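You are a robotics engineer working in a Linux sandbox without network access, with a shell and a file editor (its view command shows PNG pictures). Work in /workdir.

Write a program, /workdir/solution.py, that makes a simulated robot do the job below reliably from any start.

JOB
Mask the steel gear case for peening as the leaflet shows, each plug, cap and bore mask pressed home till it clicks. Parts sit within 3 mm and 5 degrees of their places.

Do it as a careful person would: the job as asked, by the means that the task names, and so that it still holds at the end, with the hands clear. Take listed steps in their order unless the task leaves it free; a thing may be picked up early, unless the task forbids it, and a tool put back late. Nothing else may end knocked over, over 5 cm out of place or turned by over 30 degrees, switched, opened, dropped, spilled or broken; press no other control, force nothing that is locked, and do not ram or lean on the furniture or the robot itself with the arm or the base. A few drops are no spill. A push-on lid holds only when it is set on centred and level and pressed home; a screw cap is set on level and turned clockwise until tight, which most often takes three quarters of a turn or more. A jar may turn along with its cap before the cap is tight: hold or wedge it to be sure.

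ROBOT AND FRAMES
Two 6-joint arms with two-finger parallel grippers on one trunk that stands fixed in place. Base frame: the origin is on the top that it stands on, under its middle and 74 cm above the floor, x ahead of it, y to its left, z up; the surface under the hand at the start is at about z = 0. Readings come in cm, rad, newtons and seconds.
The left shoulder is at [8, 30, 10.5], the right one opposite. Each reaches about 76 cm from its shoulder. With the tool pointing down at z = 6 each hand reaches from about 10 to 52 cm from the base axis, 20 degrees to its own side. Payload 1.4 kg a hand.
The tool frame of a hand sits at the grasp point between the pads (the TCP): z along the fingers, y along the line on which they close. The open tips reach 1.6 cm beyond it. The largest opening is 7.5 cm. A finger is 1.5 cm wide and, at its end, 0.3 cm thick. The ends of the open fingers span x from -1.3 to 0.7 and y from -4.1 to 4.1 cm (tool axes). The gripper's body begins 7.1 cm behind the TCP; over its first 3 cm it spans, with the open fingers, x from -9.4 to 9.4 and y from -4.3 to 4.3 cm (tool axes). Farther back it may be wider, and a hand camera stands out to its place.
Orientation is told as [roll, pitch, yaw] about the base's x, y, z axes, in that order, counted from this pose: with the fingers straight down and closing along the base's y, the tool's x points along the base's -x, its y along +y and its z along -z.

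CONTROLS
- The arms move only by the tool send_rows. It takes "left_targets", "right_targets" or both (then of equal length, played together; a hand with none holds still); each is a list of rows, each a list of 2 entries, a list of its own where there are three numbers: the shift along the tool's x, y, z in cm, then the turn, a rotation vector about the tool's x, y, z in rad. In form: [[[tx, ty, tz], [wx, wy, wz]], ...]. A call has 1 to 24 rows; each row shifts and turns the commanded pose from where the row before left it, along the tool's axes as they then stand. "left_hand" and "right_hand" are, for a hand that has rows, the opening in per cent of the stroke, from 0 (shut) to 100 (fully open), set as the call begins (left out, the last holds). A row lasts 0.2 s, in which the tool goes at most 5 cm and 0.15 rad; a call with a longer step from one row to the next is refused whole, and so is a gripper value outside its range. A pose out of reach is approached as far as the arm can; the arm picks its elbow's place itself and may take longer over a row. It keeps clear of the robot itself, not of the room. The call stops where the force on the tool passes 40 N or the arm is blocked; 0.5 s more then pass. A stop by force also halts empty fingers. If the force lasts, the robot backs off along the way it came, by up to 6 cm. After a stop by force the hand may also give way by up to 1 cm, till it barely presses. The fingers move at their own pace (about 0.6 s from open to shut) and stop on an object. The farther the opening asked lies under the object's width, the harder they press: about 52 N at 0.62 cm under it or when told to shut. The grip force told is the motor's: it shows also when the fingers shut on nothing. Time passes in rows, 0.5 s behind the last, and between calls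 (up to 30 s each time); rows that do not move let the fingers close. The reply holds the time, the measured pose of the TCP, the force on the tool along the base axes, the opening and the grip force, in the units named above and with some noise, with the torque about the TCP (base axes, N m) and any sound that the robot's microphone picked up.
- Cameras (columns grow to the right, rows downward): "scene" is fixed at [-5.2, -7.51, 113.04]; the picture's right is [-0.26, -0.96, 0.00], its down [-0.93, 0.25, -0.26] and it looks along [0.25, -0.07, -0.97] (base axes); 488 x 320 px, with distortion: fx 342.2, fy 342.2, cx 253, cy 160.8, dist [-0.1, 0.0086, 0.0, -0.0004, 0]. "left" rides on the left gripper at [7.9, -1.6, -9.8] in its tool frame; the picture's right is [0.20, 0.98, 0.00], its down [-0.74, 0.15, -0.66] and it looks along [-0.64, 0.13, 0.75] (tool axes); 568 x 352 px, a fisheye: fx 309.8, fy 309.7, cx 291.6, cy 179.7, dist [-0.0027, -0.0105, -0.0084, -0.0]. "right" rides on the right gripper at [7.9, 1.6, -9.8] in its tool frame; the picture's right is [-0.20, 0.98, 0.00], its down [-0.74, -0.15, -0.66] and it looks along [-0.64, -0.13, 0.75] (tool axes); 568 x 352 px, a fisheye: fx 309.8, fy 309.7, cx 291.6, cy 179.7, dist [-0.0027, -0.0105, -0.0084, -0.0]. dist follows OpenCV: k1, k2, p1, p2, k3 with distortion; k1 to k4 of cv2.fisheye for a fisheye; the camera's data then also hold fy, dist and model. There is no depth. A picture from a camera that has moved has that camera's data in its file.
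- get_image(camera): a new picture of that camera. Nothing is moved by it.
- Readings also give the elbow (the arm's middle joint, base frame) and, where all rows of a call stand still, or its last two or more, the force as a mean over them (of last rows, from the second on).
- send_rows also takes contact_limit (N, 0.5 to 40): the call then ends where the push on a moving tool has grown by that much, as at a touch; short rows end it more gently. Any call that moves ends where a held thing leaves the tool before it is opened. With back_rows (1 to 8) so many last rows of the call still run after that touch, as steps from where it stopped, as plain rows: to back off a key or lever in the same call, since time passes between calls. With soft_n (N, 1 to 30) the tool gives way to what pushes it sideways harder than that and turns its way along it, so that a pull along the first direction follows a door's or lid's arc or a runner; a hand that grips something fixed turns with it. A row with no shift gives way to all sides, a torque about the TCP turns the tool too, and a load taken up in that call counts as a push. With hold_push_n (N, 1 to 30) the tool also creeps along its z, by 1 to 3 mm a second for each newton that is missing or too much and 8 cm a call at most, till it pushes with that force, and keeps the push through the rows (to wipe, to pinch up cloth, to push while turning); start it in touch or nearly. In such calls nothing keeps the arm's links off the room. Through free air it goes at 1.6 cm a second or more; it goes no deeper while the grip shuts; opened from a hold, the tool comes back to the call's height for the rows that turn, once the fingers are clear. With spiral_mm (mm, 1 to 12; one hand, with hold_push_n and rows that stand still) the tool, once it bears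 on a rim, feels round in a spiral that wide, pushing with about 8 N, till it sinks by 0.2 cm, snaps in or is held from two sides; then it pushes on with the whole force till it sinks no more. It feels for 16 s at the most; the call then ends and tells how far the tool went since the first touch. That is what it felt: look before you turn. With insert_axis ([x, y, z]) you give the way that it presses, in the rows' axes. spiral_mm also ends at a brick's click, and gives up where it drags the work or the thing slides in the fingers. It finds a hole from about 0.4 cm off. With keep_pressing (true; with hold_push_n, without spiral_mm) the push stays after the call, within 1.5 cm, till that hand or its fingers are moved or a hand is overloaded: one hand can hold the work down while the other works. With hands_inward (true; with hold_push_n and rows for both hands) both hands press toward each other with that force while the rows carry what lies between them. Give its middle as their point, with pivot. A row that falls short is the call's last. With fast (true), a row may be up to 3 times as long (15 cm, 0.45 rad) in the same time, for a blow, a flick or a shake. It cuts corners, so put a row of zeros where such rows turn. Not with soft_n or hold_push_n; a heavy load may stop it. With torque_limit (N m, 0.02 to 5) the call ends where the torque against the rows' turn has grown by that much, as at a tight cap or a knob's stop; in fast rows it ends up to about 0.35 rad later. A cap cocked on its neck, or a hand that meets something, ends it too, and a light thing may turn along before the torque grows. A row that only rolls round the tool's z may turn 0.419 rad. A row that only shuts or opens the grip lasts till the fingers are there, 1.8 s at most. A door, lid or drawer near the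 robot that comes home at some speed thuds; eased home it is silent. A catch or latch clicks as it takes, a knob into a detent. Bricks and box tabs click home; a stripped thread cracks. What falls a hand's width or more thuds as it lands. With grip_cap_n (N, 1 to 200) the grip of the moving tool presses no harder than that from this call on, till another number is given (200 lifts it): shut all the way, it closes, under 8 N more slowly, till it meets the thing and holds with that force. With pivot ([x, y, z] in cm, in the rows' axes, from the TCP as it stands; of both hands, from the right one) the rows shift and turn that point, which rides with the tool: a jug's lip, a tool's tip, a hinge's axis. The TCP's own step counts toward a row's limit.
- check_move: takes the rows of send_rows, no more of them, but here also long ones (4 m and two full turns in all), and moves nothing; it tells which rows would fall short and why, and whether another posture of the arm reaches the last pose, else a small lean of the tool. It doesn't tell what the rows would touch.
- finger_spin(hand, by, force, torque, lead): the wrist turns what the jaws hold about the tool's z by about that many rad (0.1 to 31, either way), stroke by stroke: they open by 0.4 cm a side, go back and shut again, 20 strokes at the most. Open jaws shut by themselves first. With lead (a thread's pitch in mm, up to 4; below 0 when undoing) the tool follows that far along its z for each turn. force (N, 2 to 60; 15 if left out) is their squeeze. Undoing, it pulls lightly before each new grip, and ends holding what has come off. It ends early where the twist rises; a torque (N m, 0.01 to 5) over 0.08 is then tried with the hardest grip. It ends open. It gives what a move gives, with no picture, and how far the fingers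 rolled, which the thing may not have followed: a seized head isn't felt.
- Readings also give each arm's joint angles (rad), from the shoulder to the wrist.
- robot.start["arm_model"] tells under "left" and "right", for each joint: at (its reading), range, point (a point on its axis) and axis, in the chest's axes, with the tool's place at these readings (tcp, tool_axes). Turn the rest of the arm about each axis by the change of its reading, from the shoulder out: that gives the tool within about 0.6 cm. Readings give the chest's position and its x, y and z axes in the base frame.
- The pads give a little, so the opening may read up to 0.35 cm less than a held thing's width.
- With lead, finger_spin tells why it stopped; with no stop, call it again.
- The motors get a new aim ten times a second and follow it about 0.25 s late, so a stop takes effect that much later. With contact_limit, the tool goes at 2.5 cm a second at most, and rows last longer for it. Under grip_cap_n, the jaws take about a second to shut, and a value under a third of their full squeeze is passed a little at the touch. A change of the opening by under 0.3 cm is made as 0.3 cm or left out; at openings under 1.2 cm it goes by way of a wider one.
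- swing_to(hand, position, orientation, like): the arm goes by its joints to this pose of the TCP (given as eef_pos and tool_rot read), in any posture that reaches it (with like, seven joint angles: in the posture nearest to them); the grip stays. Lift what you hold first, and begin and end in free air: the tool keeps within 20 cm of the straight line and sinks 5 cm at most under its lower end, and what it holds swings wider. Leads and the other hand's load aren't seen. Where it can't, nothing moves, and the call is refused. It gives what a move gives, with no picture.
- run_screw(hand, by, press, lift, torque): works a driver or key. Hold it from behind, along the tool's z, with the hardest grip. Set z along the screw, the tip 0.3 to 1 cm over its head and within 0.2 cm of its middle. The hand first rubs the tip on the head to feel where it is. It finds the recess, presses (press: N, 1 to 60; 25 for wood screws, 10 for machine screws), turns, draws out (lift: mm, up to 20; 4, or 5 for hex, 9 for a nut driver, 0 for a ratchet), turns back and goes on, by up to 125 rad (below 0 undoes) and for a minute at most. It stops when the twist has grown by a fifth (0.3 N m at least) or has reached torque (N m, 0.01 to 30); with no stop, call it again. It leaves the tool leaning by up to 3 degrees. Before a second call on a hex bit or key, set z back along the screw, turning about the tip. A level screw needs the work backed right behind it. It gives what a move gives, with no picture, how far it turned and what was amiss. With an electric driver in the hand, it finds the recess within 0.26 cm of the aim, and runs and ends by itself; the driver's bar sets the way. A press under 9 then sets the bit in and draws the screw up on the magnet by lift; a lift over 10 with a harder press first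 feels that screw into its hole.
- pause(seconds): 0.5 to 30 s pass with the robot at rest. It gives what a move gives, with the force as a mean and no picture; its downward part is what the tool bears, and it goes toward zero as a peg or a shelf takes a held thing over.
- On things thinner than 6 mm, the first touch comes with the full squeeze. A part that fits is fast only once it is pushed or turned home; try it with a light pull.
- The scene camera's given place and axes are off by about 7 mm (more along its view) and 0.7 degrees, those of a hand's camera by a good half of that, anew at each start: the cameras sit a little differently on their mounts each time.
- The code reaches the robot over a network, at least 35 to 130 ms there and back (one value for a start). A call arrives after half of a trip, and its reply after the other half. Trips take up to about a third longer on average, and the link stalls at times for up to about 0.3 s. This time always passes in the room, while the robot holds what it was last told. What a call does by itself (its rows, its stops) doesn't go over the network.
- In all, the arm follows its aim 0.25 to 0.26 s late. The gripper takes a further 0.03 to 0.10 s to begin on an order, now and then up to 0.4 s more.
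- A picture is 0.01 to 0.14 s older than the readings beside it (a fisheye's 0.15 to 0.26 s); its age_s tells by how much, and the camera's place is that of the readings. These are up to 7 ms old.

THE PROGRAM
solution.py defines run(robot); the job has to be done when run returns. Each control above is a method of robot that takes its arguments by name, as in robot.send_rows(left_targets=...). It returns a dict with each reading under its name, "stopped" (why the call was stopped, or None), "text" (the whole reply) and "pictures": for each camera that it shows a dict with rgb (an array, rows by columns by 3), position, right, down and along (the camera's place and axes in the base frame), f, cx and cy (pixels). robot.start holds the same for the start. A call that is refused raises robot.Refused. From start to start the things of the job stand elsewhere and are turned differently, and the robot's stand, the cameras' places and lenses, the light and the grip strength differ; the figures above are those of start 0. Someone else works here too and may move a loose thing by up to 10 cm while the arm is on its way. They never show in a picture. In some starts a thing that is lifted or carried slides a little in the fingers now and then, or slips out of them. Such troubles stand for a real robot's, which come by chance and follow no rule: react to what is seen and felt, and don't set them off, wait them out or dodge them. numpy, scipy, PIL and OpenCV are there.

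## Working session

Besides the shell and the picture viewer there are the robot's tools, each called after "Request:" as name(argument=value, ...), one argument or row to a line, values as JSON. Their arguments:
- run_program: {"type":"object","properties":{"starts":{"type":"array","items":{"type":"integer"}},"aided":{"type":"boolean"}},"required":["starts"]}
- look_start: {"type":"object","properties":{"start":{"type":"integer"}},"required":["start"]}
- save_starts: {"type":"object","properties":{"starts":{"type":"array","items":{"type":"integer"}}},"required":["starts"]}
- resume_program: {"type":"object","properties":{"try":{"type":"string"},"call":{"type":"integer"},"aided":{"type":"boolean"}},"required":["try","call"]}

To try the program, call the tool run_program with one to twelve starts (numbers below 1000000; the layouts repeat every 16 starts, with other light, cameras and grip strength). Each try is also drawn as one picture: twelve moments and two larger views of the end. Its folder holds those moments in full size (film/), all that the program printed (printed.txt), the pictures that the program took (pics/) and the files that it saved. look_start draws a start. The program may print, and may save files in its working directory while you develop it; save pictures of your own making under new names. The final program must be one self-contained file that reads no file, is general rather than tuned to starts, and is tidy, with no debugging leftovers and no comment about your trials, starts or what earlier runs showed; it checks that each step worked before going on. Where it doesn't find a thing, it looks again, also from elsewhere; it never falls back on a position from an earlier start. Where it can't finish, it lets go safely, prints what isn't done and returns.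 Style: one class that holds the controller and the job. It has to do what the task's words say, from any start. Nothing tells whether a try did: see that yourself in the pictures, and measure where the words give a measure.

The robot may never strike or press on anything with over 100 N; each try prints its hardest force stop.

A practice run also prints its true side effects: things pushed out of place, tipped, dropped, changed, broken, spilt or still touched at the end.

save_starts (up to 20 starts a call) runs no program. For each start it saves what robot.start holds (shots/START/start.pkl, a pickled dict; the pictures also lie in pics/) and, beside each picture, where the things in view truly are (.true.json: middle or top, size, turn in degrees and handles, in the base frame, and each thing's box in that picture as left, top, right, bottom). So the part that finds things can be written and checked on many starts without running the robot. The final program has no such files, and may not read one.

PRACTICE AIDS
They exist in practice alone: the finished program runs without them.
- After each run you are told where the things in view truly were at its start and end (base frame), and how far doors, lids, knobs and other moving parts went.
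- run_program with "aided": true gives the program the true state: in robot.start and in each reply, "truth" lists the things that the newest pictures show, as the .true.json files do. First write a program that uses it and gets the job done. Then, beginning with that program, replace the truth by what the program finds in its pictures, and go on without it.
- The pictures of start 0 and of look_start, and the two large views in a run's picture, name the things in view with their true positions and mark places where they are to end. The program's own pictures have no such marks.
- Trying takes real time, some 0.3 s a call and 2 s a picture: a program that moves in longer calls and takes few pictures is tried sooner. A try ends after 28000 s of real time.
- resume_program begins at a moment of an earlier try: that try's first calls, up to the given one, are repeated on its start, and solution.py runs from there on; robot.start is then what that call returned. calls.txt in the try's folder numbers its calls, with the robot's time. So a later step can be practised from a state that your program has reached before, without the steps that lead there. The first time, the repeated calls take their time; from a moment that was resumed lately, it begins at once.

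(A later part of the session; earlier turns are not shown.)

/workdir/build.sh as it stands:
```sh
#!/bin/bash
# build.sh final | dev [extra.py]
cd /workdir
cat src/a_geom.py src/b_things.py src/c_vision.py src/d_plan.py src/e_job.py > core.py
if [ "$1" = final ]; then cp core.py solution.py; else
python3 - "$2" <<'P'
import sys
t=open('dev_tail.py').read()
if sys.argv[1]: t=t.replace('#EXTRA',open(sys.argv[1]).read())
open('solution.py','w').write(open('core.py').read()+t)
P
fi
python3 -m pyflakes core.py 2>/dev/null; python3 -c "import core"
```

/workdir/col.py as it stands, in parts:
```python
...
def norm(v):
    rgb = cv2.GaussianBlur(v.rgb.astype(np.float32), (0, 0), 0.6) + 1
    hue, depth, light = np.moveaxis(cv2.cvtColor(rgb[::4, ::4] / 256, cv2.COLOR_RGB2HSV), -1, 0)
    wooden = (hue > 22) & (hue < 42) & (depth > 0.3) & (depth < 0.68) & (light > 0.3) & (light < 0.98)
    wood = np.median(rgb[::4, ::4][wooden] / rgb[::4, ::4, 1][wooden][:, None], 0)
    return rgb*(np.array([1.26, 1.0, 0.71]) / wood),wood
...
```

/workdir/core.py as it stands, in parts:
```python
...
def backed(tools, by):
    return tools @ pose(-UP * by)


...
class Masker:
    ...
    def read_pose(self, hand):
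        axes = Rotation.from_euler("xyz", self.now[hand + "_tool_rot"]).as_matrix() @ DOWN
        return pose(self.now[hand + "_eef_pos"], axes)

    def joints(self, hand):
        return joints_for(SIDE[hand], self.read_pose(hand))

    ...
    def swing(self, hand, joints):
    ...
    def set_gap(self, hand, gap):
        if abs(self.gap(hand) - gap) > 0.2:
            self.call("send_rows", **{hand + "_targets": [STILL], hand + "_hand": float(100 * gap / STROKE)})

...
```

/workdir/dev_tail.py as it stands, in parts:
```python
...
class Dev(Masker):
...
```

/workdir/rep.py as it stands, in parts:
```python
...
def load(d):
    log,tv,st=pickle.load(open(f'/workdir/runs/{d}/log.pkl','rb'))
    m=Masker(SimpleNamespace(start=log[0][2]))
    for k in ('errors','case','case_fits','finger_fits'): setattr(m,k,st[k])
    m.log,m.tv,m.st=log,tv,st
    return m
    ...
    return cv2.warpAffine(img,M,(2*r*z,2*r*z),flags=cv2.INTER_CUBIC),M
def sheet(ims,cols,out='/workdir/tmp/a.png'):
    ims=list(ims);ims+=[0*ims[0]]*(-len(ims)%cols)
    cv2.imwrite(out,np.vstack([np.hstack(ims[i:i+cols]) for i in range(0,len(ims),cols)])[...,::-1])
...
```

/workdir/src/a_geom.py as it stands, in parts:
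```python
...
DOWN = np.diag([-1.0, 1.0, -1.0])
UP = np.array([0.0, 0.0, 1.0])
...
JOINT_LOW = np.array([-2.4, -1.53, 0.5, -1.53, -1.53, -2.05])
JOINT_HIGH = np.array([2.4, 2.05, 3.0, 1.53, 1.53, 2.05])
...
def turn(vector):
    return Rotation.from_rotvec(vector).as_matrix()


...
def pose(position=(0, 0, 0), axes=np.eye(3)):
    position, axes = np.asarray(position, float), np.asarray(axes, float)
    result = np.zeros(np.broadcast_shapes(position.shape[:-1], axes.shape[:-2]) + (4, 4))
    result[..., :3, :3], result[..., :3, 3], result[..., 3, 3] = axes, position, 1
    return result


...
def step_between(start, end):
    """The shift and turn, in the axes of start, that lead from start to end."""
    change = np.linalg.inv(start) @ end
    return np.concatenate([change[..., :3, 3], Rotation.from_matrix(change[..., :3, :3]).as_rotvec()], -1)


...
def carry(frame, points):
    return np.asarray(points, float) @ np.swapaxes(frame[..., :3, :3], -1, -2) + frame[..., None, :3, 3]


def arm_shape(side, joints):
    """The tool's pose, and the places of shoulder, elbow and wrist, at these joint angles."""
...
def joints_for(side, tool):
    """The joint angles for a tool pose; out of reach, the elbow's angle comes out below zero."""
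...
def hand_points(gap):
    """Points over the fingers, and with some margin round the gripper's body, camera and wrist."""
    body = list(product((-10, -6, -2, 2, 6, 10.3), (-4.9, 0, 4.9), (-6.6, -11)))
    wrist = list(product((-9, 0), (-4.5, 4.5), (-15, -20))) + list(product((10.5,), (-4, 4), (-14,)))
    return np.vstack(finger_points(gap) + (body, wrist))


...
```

```bash
cd /workdir && for n in 0 11 6 10 4; do echo == $n; grep -n -m1 -B14 "no free spot\|no way to take" tmp/m$n/notes.txt | grep -v "settle\|case " | cut -c1-170 | tail -8; done; grep -n -m2 -B7 "did not get through" tmp/m10/notes.txt | cut -c1-200;  grep -n -m1 -B5 "no free way" tmp/m10/notes.txt | cut -c1-200
```

```text
== 0
427-[642 t=784 real=23] pass_on left
428-   track 647 yellow 0.03 share 1.00 hits 92 sq 1.00 moved [ 0.01 -0.02  0.  ] turn 0 mid [20.25  4.67  7.5 ] tilt 51
429-   held foot [-0.03 -0.01  0.59] axis [ 0.98 -0.    0.21]
430-   refused swing_to reach
431-!! the right arm did not get through: None
432-[650 t=799 real=24] back_off
433-[650 t=799 real=24] put_down left
434:!! no free spot for a yellow plug
== 11
225-[333 t=414 real=15] pass_on left
226-   track 338 red 0.03 share 1.00 hits 76 sq 1.00 moved [-0.01 -0.    0.02] turn 0 mid [ 33.87 -13.01  10.57] tilt 46
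227-   held foot [-0.01 -0.    0.69] axis [0.99 0.   0.11]
228-   refused swing_to reach
229-!! the right arm did not get through: None
230-[341 t=428 real=15] back_off
231-[341 t=428 real=15] put_down left
232:!! no free spot for a red plug
== 6
375-[562 t=669 real=21] examine ('yellow', array([ 8.65, -0.29,  1.1 ]))
376-   track 567 yellow 0.15 share 1.00 hits 69 sq 1.00 moved [ 0.02 -0.01  0.11] turn 4 mid [ 8.12 -0.31  1.14] tilt 103
377-   track 567 yellow 0.15 share 0.97 hits 66 sq 1.00 moved [-0.05  0.01 -0.08] turn 11 mid [ 8.13 -0.31  1.23] tilt 60
378-   track 567 yellow 0.15 share 0.99 hits 66 sq 1.00 moved [ 0.01  0.   -0.16] turn 25 mid [ 8.13 -0.31  1.26] tilt 107
379-   track 567 yellow 0.15 share 0.21 hits 12 sq 1.00 moved [ 0.06 -0.   -0.04] turn 1 mid [ 8.23 -0.33  1.36] tilt 179
380-   track 567 yellow 0.1 share 1.00 hits 69 sq 1.00 moved [ 0.01 -0.    0.08] turn 0 mid [ 8.11 -0.3   1.1 ] tilt 103
381-[567 t=674 real=21] pick ('yellow', array([ 8.11, -0.3 ,  1.1 ]))
382:!! no way to take a yellow plug
== 10
442-[621 t=768 real=22] examine ('yellow', array([ 14.32, -23.43,   1.1 ]))
443-   track 625 yellow 0.15 share 1.00 hits 71 sq 1.00 moved [-0.    0.02  0.09] turn 2 mid [ 14.19 -23.4    1.11] tilt 104
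444-   track 625 yellow 0.15 share 0.83 hits 57 sq 1.00 moved [-0.03 -0.02 -0.13] turn 18 mid [ 14.2  -23.37   1.29] tilt 114
445-   track 625 yellow 0.15 share 0.79 hits 54 sq 1.00 moved [ 0.    0.   -0.03] turn 17 mid [ 14.16 -23.39   1.28] tilt 65
446-   track 625 yellow 0.15 share 0.25 hits 15 sq 1.00 moved [0.3  0.13 0.09] turn 1 mid [ 14.52 -23.19   1.49] tilt 179
447-   track 625 yellow 0.1 share 1.00 hits 71 sq 1.00 moved [-0.    0.01  0.05] turn 0 mid [ 14.19 -23.4    1.08] tilt 104
448-[625 t=772 real=22] pick ('yellow', array([ 14.19, -23.4 ,   1.08]))
449:!! no way to take a yellow plug
== 4
408-[608 t=739 real=20] examine ('yellow', array([16.75, 27.52,  1.1 ]))
409-   track 611 yellow 0.15 share 1.00 hits 70 sq 1.00 moved [ 0.   -0.02  0.14] turn 1 mid [16.62 28.16  1.16] tilt 103
410-   track 611 yellow 0.15 share 0.88 hits 59 sq 1.00 moved [ 0.02  0.02 -0.04] turn 16 mid [16.61 28.13  1.28] tilt 64
411-   track 611 yellow 0.15 share 0.93 hits 62 sq 1.00 moved [-0.04 -0.   -0.14] turn 24 mid [16.62 28.14  1.27] tilt 107
412-   track 611 yellow 0.15 share 0.24 hits 14 sq 1.00 moved [0.28 0.19 0.09] turn 0 mid [16.94 28.29  1.49] tilt 180
413-   track 611 yellow 0.1 share 1.00 hits 70 sq 1.00 moved [ 0.   -0.01  0.09] turn 0 mid [16.62 28.17  1.12] tilt 104
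414-[611 t=741 real=21] pick ('yellow', array([16.62, 28.17,  1.12]))
415:!! no way to take a yellow plug
45-   reply 107 send_rows None ['sound: a click']
46-   pressed True calls 2 [ 0.03 -0.01 -0.95] F [0, 0, 0] [0, 0, 0] 2.0999999999979
47-   track 112 green 0.15 share 1.00 hits 107 sq 1.00 moved [-0.   -0.04  0.05] turn 1 mid [32.47  8.08  3.75] tilt 1
48-   seated True 0 1
49-[112 t=116 real=8] fetch orange
50-[112 t=116 real=8] examine ('orange', array([ 7.85, -9.66,  1.2 ]))
51-   refused swing_to reach
52:!! the right arm did not get through: None
53-[117 t=126 real=8] back_off
54-[118 t=127 real=8] fetch orange
55-[118 t=127 real=8] examine ('orange', array([ 7.85, -9.66,  1.2 ]))
56-   refused swing_to reach
57:!! the right arm did not get through: None
356-   track 518 yellow 0.15 share 0.56 hits 36 sq 1.00 moved [-0.02  0.01 -0.02] turn 14 mid [13.3   8.33  1.29] tilt 63
357-   track 518 yellow 0.15 share 0.28 hits 16 sq 1.00 moved [ 0.26 -0.15 -0.05] turn 1 mid [13.7   8.12  1.35] tilt 179
358-   track 518 yellow 0.1 share 1.00 hits 72 sq 1.00 moved [ 0.01 -0.    0.06] turn 0 mid [13.28  8.32  1.1 ] tilt 104
359-[518 t=634 real=18] pick ('yellow', array([13.28,  8.32,  1.1 ]))
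360-   plan left pass 3.1 z [ 0.42 -0.23 -0.88] score 1.15
361:!! no free way for the left hand
```

```bash
cd /workdir && cat > x4.py <<'P'
def run_probe(s):
    rng = np.random.default_rng(1); hand = "right"; out = []
    s.tall[:] = 0; s.case = pose([32, 0, 0]); s.low[:] = 0
    s.swing(hand, np.array([0.0, 0.0, 1.9, 1.2, 0, 0]))
    T0 = s.read_pose(hand)
    N = 60000
    pos = np.c_[rng.uniform(3, 24, N), rng.uniform(-52, 12, N), np.full(N, 1.7)]
    axes = turn(rng.uniform(0, 7, (N, 1)) * UP) @ DOWN @ turn(np.c_[rng.uniform(-.25, .25, N), rng.uniform(-.75, .75, N), np.zeros(N)])
    T = pose(pos, axes); q = joints_for(-1, T)
    room = np.minimum((q - JOINT_LOW).min(-1), (JOINT_HIGH - q).min(-1))
    pts = carry(T, hand_points(3))
    near = np.minimum(np.hypot(pts[..., 0] - 6, pts[..., 1] + 30).min(-1), np.hypot(pts[..., 0], pts[..., 1]).min(-1))
    _, sh, el, wr = arm_shape(-1, q)
    post = np.min([np.linalg.norm((sh + k * (wr - sh))[..., :2], axis=-1) for k in (0.6, 0.8, 1)], 0)
    keep = np.flatnonzero((room > 0.03) & ((near < 9) | (post < 12)) & (near > 1.0))[:700]
    s.set_gap(hand, 3.0)
    for k in keep:
        path = arm_shape(-1, np.linspace(s.joints(hand), joints_for(-1, backed(T[k], 4)), 4))[0]; path[0] = T0
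        path = np.concatenate([path, T[k][None]])
        rows = [[st[:3].tolist(), st[3:].tolist()] for st in step_between(path[:-1], path[1:])]
        try: r = s.robot.r.check_move(right_targets=rows)["text"]
        except s.robot.Refused as e: r = "REFUSED " + str(e)
        out.append((T[k], r))
    _pk.dump(out, open("probe.pkl", "wb")); print(len(out)); print(out[0][1][:600])
Dev.run = run_probe
P
./build.sh dev x4.py
```

```text
(no output)
```

Request:
run_program(
  starts=[0],
)

```text
start 0: the program ran to its end; ended at 58 s after 702 calls; force stops 0; side effects: none; picture: runs/014_start0/film.png
truly, at the start (base frame, cm): large bore mask middle [20.2, 15.2, 1.7], turned 52.0 degrees; small bore mask middle [19.4, -69.8, 1.7], turned 122.0 degrees; red masking plug middle [29.0, 7.9, 0.7], turned -28.0 degrees; red masking plug middle [16.4, -19.9, 0.7], turned -170.0 degrees; red masking plug middle [14.8, -11.4, 0.7], turned 108.0 degrees; red masking plug middle [34.7, -70.1, 0.7], turned -59.0 degrees; red masking plug middle [29.1, -68.5, 0.7], turned 136.0 degrees; red masking plug middle [6.7, -47.2, 0.7], turned -110.0 degrees; yellow masking plug middle [42.0, 9.7, 1.0], turned 150.0 degrees; yellow masking plug middle [48.5, -5.5, 1.0], turned -69.0 degrees; yellow masking plug middle [49.6, -62.6, 1.0], turned 26.0 degrees; yellow masking plug middle [46.0, -55.3, 1.0], turned -66.0 degrees; blue masking cap middle [37.5, -1.1, 2.3], turned 14.0 degrees; blue masking cap middle [39.4, 15.1, 0.7], turned 53.0 degrees; blue masking cap middle [25.7, -60.0, 0.7], turned -14.0 degrees; blue masking cap middle [17.9, -29.1, 0.7], turned 133.0 degrees
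truly, at the end (base frame, cm): large bore mask middle [20.2, 15.2, 1.7], turned 52.0 degrees; small bore mask middle [19.4, -69.8, 1.7], turned 122.0 degrees; red masking plug middle [29.0, 7.9, 0.7], turned -28.0 degrees; red masking plug middle [16.4, -19.9, 0.7], turned -170.0 degrees; red masking plug middle [14.8, -11.4, 0.7], turned 108.0 degrees; red masking plug middle [34.7, -70.1, 0.7], turned -59.0 degrees; red masking plug middle [29.1, -68.5, 0.7], turned 136.0 degrees; red masking plug middle [6.7, -47.2, 0.7], turned -110.0 degrees; yellow masking plug middle [42.0, 9.7, 1.0], turned 150.0 degrees; yellow masking plug middle [48.5, -5.5, 1.0], turned -69.0 degrees; yellow masking plug middle [49.6, -62.6, 1.0], turned 26.0 degrees; yellow masking plug middle [46.0, -55.3, 1.0], turned -66.0 degrees; blue masking cap middle [37.5, -1.1, 2.3], turned 14.0 degrees; blue masking cap middle [39.4, 15.1, 0.7], turned 53.0 degrees; blue masking cap middle [25.7, -60.0, 0.7], turned -14.0 degrees; blue masking cap middle [17.9, -29.1, 0.7], turned 133.0 degrees
700
every row is in reach
```

```bash
cd /workdir && python3 - <<'P'
import pickle,re,collections
O=pickle.load(open('runs/014_start0/probe.pkl','rb'))
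c=collections.Counter(re.sub(r'[-\d.]+','#',t) for _,t in O)
for k,v in c.most_common(8): print(v,k[:600].replace('\n',' | '))
print([t for _,t in O if 'every' not in t][:2])
P
```

```text
347 every row is in reach
109 right hand would fall short: row #, # (row #: the arm would meet the robot's body; short by # cm and # rad; no clear posture reaches the last pose from here; it does with the tool turned by [#, #, #] rad about the base axes)
109 right hand would fall short: row #, # (row #: the arm would meet the robot's body; short by # cm and # rad; no clear posture reaches the last pose from here)
61 right hand would fall short: row # (row #: the arm would meet the robot's body; short by # cm and # rad; no clear posture reaches the last pose from here; it does with the tool turned by [#, #, #] rad about the base axes)
27 right hand would fall short: row #, #, # (row #: the arm would meet the robot's body; short by # cm and # rad; no clear posture reaches the last pose from here)
14 right hand would fall short: row #, #, # (row #: the arm would meet the robot's body; short by # cm and # rad; no clear posture reaches the last pose from here; it does with the tool turned by [#, #, #] rad about the base axes)
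10 right hand would fall short: row #, # (row #: the arm would meet the robot's body; short by # cm and # rad; another posture of the arm reaches the last pose)
9 right hand would fall short: row # (row #: joint # at its end (# is at the shoulder); short by # cm and # rad; another posture of the arm reaches the last pose)
['right hand would fall short: row 3 (row 3: joint 4 at its end (1 is at the shoulder); short by 8.3 cm and 0.157 rad; another posture of the arm reaches the last pose)', "right hand would fall short: row 3, 4 (row 3: the arm would meet the robot's body; short by 2.1 cm and 0.175 rad; no clear posture reaches the last pose from here; it does with the tool turned by [0.524, 0.0, 0.07] rad about the base axes)"]
```

```bash
cd /workdir && cat > pr.py <<'P'
import pickle,re
from core import *
O=pickle.load(open('runs/014_start0/probe.pkl','rb'))
T=np.array([t for t,_ in O]);bad=np.array(['no clear posture' in t for _,t in O]);print(bad.sum(),len(bad))
q=joints_for(-1,T);_,sh,el,wr=arm_shape(-1,q)
import matplotlib;matplotlib.use('Agg');import matplotlib.pyplot as plt
pts=carry(T,hand_points(3))
ds=np.hypot(pts[...,0]-6,pts[...,1]+30).min(-1);dp=np.hypot(pts[...,0],pts[...,1]).min(-1)
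post=np.min([np.linalg.norm((sh+k*(wr-sh))[...,:2],axis=-1) for k in (0.6,0.8,1)],0)
f,a=plt.subplots(2,2,figsize=(13,10));a=a.ravel();col=np.where(bad,'r','g')
a[0].scatter(T[:,1,3],T[:,0,3],c=col,s=9);a[0].set_aspect(1);a[0].set_title('tcp y,x')
S=ds<dp
a[1].scatter(ds[S],np.degrees(q[S,0]),c=col[S],s=9);a[1].set_title('shoulder dist / swing')
a[2].scatter(dp[~S],post[~S],c=col[~S],s=9);a[2].set_title('post: hand dist / arm dist')
k=np.hypot(pts[...,0]-6,pts[...,1]+30).argmin(-1);P=pts[np.arange(len(k)),k]
a[3].scatter(ds[S],P[S,2],c=col[S],s=9);a[3].set_title('shoulder dist / z of nearest')
plt.tight_layout();plt.savefig('tmp/a.png',dpi=85)
P
python3 pr.py
```

```text
324 700Traceback (most recent call last):
  File "/workdir/pr.py", line 6, in <module>
    import matplotlib;matplotlib.use('Agg');import matplotlib.pyplot as plt
    ^^^^^^^^^^^^^^^^^
ModuleNotFoundError: No module named 'matplotlib'
```

View /workdir/tmp/a.png

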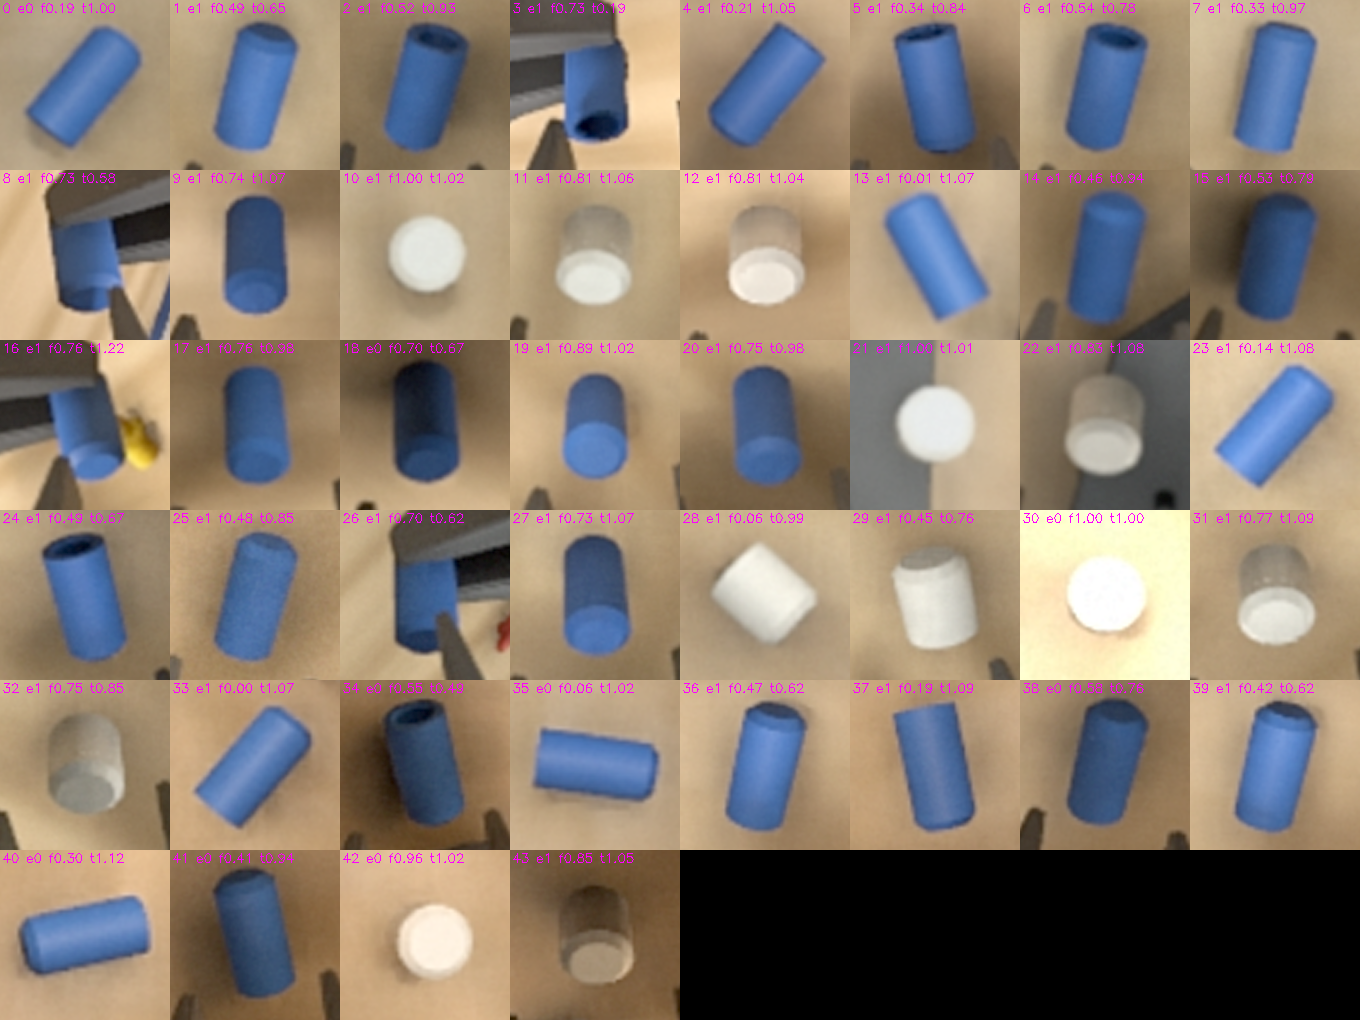

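```bash
cd /workdir && cat > plt.py <<'P'
import numpy as np,cv2
def scat(x,y,bad,title,W=520,H=400):
    im=np.full((H,W,3),255,np.uint8);x0,x1,y0,y1=x.min(),x.max(),y.min(),y.max()
    f=lambda a,b:(int(35+(a-x0)/(x1-x0)*(W-45)),int(H-22-(b-y0)/(y1-y0)*(H-42)))
    for t in np.linspace(0,1,6):
        a,b=x0+t*(x1-x0),y0+t*(y1-y0);cv2.line(im,f(a,y0),f(a,y1),(225,)*3);cv2.line(im,f(x0,b),f(x1,b),(225,)*3)
        cv2.putText(im,'%.1f'%a,(f(a,y0)[0]-22,H-6),0,.4,(0,0,0));cv2.putText(im,'%.1f'%b,(0,f(x0,b)[1]),0,.4,(0,0,0))
    for a,b,c in zip(x,y,bad): cv2.circle(im,f(a,b),2,(0,0,230) if c else (0,160,0),-1)
    return cv2.putText(im,title,(40,13),0,.45,(0,0,0))
def save(ims,cols=2): cv2.imwrite('/workdir/tmp/a.png',np.vstack([np.hstack(ims[i:i+cols]) for i in range(0,len(ims),cols)]))
P
cat > pr.py <<'P'
import pickle,re
from core import *
from plt import *
O=pickle.load(open('runs/014_start0/probe.pkl','rb'))
T=np.array([t for t,_ in O]);bad=np.array(['no clear posture' in t for _,t in O])
q=joints_for(-1,T);_,sh,el,wr=arm_shape(-1,q)
pts=carry(T,hand_points(3))
ds=np.hypot(pts[...,0]-6,pts[...,1]+30).min(-1);dp=np.hypot(pts[...,0],pts[...,1]).min(-1)
post=np.min([np.linalg.norm((sh+k*(wr-sh))[...,:2],axis=-1) for k in (0.6,0.8,1)],0)
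S=ds<dp
k=np.hypot(pts[...,0]-6,pts[...,1]+30).argmin(-1);P=pts[np.arange(len(k)),k]
if __name__=='__main__':
  save([scat(T[:,1,3],T[:,0,3],bad,'tcp y / x'),scat(ds[S],np.degrees(q[S,0]),bad[S],'shoulder dist / swing'),scat(dp[~S],post[~S],bad[~S],'post: hand dist / arm dist'),scat(ds[S],P[S,2],bad[S],'shoulder dist / z of nearest')])
P
python3 pr.py
```

```text
(no output)
```

View /workdir/tmp/a.png

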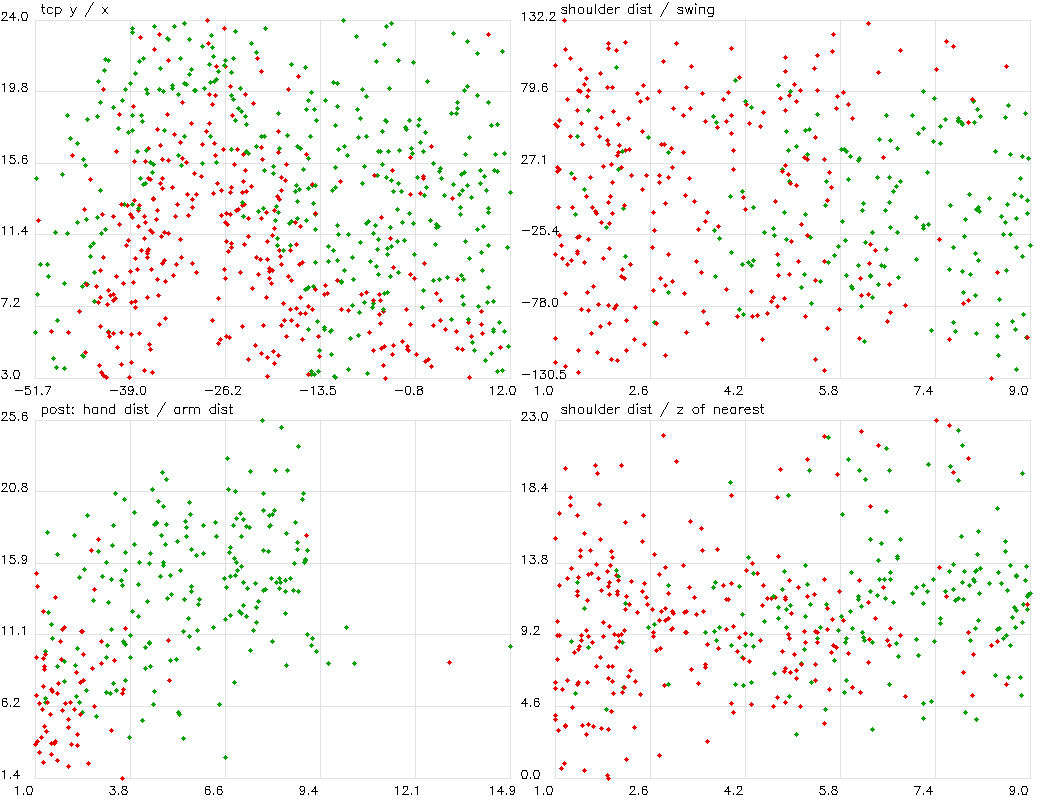

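```bash
cd /workdir && cat > pr2.py <<'P'
from pr import *
from scipy.optimize import minimize
np.set_printoptions(precision=1,suppress=True,linewidth=160)
def seg(P,a,b):
    a,b=a[...,None,:],b[...,None,:];t=np.clip(((P-a)*(b-a)).sum(-1)/((b-a)**2).sum(-1),0,1);return np.linalg.norm(P-a-t[...,None]*(b-a),axis=-1)
H0=np.array([[7.9,1.6,-10,3],[-7,0,-8,2.5],[7,0,-8,2.5],[0,0,-9,4],[-4.4,0,-16,4],[-2,0,-2,2],[-7,0,-5,1.5]],float)
B0=np.array([2.5,4,3,3,2.5,0.,7])
def D(x):
    H=x[:H0.size].reshape(H0.shape);B=x[H0.size:];P=carry(T,H[:,:3])
    base=np.array([6+B[5],-30,0.]);one=np.ones((len(T),1))
    d=[seg(P,base*one,(base+UP*B[6])*one)-B[1],np.linalg.norm(P-sh[:,None],axis=-1)-B[2],seg(P,sh,el)-B[3],np.hypot(P[...,0],P[...,1])-B[0]]
    d=np.stack(d,-1)-H[:,3][None,:,None]
    arm=np.min([np.hypot(*(el+k*(wr-el))[:,:2].T) for k in np.linspace(0,1,6)],0)-B[4]-B[0]
    return np.c_[d.reshape(len(T),-1),arm]
x0=np.r_[H0.ravel(),B0]
def loss(x):
    d=D(x);m=-0.25*np.log(np.exp(-d/0.25).sum(1));z=np.where(bad,-m,m)/0.3
    return np.minimum(np.logaddexp(0,-z),4+0.05*np.abs(z)).sum()+0.15*((x-x0)**2).sum()
r=minimize(loss,x0,method='L-BFGS-B');x=r.x;m=D(x).min(1)
print(r.fun,'errors',((m<0)!=bad).sum(),'bad with m>0.5',((m>0.5)&bad).sum(),'good with m<-0.5',((m<-0.5)&~bad).sum())
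print(x[:H0.size].reshape(H0.shape),x[H0.size:])
k=D(x).argmin(1)[bad];import collections;print(collections.Counter((int(i)//4,int(i)%4) for i in k))
for i in np.flatnonzero((m>0.5)&bad): print(T[i,:3,3],np.degrees(q[i]),round(m[i],1),O[i][1][28:120])
P
OMP_NUM_THREADS=1 python3 pr2.py
```

```text
141.41134546112974 errors 49 bad with m>0.5 14 good with m<-0.5 7
[[  9.5   2.3 -12.5   2.1]
 [ -7.4   2.   -7.2   4.6]
 [  5.9   0.   -8.7   1.4]
 [ -1.4   0.3  -4.5   7.3]
 [ -3.   -0.2 -14.7   6.4]
 [ -2.    0.   -2.    2. ]
 [ -7.   -0.   -5.    1.5]] [ 1.6  9.1  2.6  3.4  0.7 -4.5  1.6]
Counter({(3, 0): 145, (0, 2): 39, (3, 3): 26, (0, 0): 22, (4, 3): 20, (1, 0): 17, (3, 2): 14, (4, 2): 12, (1, 3): 10, (2, 2): 6, (0, 3): 6, (2, 0): 3, (1, 2): 2, (7, 0): 2})
[ 18.9 -38.6   1.7] [-39.6 -47.8 159.3  44.7  18.7 -62.3] 0.6  row 4 (row 4: the arm would meet the robot's body; short by 0.6 cm and 0.0 rad; no clear po
[ 19.1 -31.9   1.7] [-44.8 -24.8 152.7  59.5  42.1 -85.4] 1.0  row 4 (row 4: the arm would meet the robot's body; short by 3.4 cm and 0.0 rad; no clear po
[  7.1 -16.7   1.7] [ 88.4  24.8 120.8  73.6   0.9 -13.6] 0.8  row 3, 4 (row 3: the arm would meet the robot's body; short by 1.5 cm and 0.105 rad; no cle
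[13.5  4.3  1.7] [ 95.8  43.9  82.9  77.5 -26.4 -65.3] 0.5  row 3, 4 (row 3: the arm would meet the robot's body; short by 1.1 cm and 0.07 rad; no clea
[23.2  9.1  1.7] [ 83.9  57.7  59.7  83.6 -34.7 -70.6] 6.9  row 3 (row 3: joint 4 at its end (1 is at the shoulder); short by 12.2 cm and 0.593 rad; no
[  7.  -14.6   1.7] [111.9   6.5 133.6  60.1 -15.8 -31.3] 1.1  row 3, 4 (row 3: the arm would meet the robot's body; short by 4.3 cm and 0.401 rad; no cle
[ 10.1 -42.6   1.7] [-94.   -4.3 139.8  58.2   9.6  30.4] 0.7  row 4 (row 4: the arm would meet the robot's body; short by 0.4 cm and 0.0 rad; no clear po
[  5.7 -47.3   1.7] [ -73.9  -29.9  152.5   51.7   -3.1 -109.5] 0.8  row 4 (row 4: the arm would meet the robot's body; short by 0.8 cm and 0.0 rad; no clear po
[ 20.7 -16.4   1.7] [ 57.7 -25.  151.2  30.8 -22.1  16.4] 0.6  row 4 (row 4: the arm would meet the robot's body; short by 1.1 cm and 0.0 rad; no clear po
[ 23.1 -35.    1.7] [-32.2 -39.  158.1  35.8  28.4 -49.8] 0.6  row 4 (row 4: the arm would meet the robot's body; short by 2.8 cm and 0.0 rad; no clear po
[  8.2 -14.1   1.7] [ 80.3 -38.8 155.4  41.6  12.  -42.8] 0.7  row 4 (row 4: the arm would meet the robot's body; short by 0.4 cm and 0.0 rad; no clear po
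[  3.3 -15.    1.7] [ 98.3  -6.9 137.2  56.6  12.1 -43. ] 0.7  row 4 (row 4: the arm would meet the robot's body; short by 1.0 cm and 0.0 rad; no clear po
[ 7.9 -5.5  1.7] [ 108.    -8.7  144.4   40.3  -19.7 -114.2] 0.5  row 4 (row 4: the arm would meet the robot's body; short by 2.1 cm and 0.0 rad; no clear po
[ 7.9 -7.9  1.7] [100.5 -10.2 140.5  45.1 -34.8  84.3] 1.6  row 3, 4 (row 3: the arm would meet the robot's body; short by 1.6 cm and 0.052 rad; no cle
```

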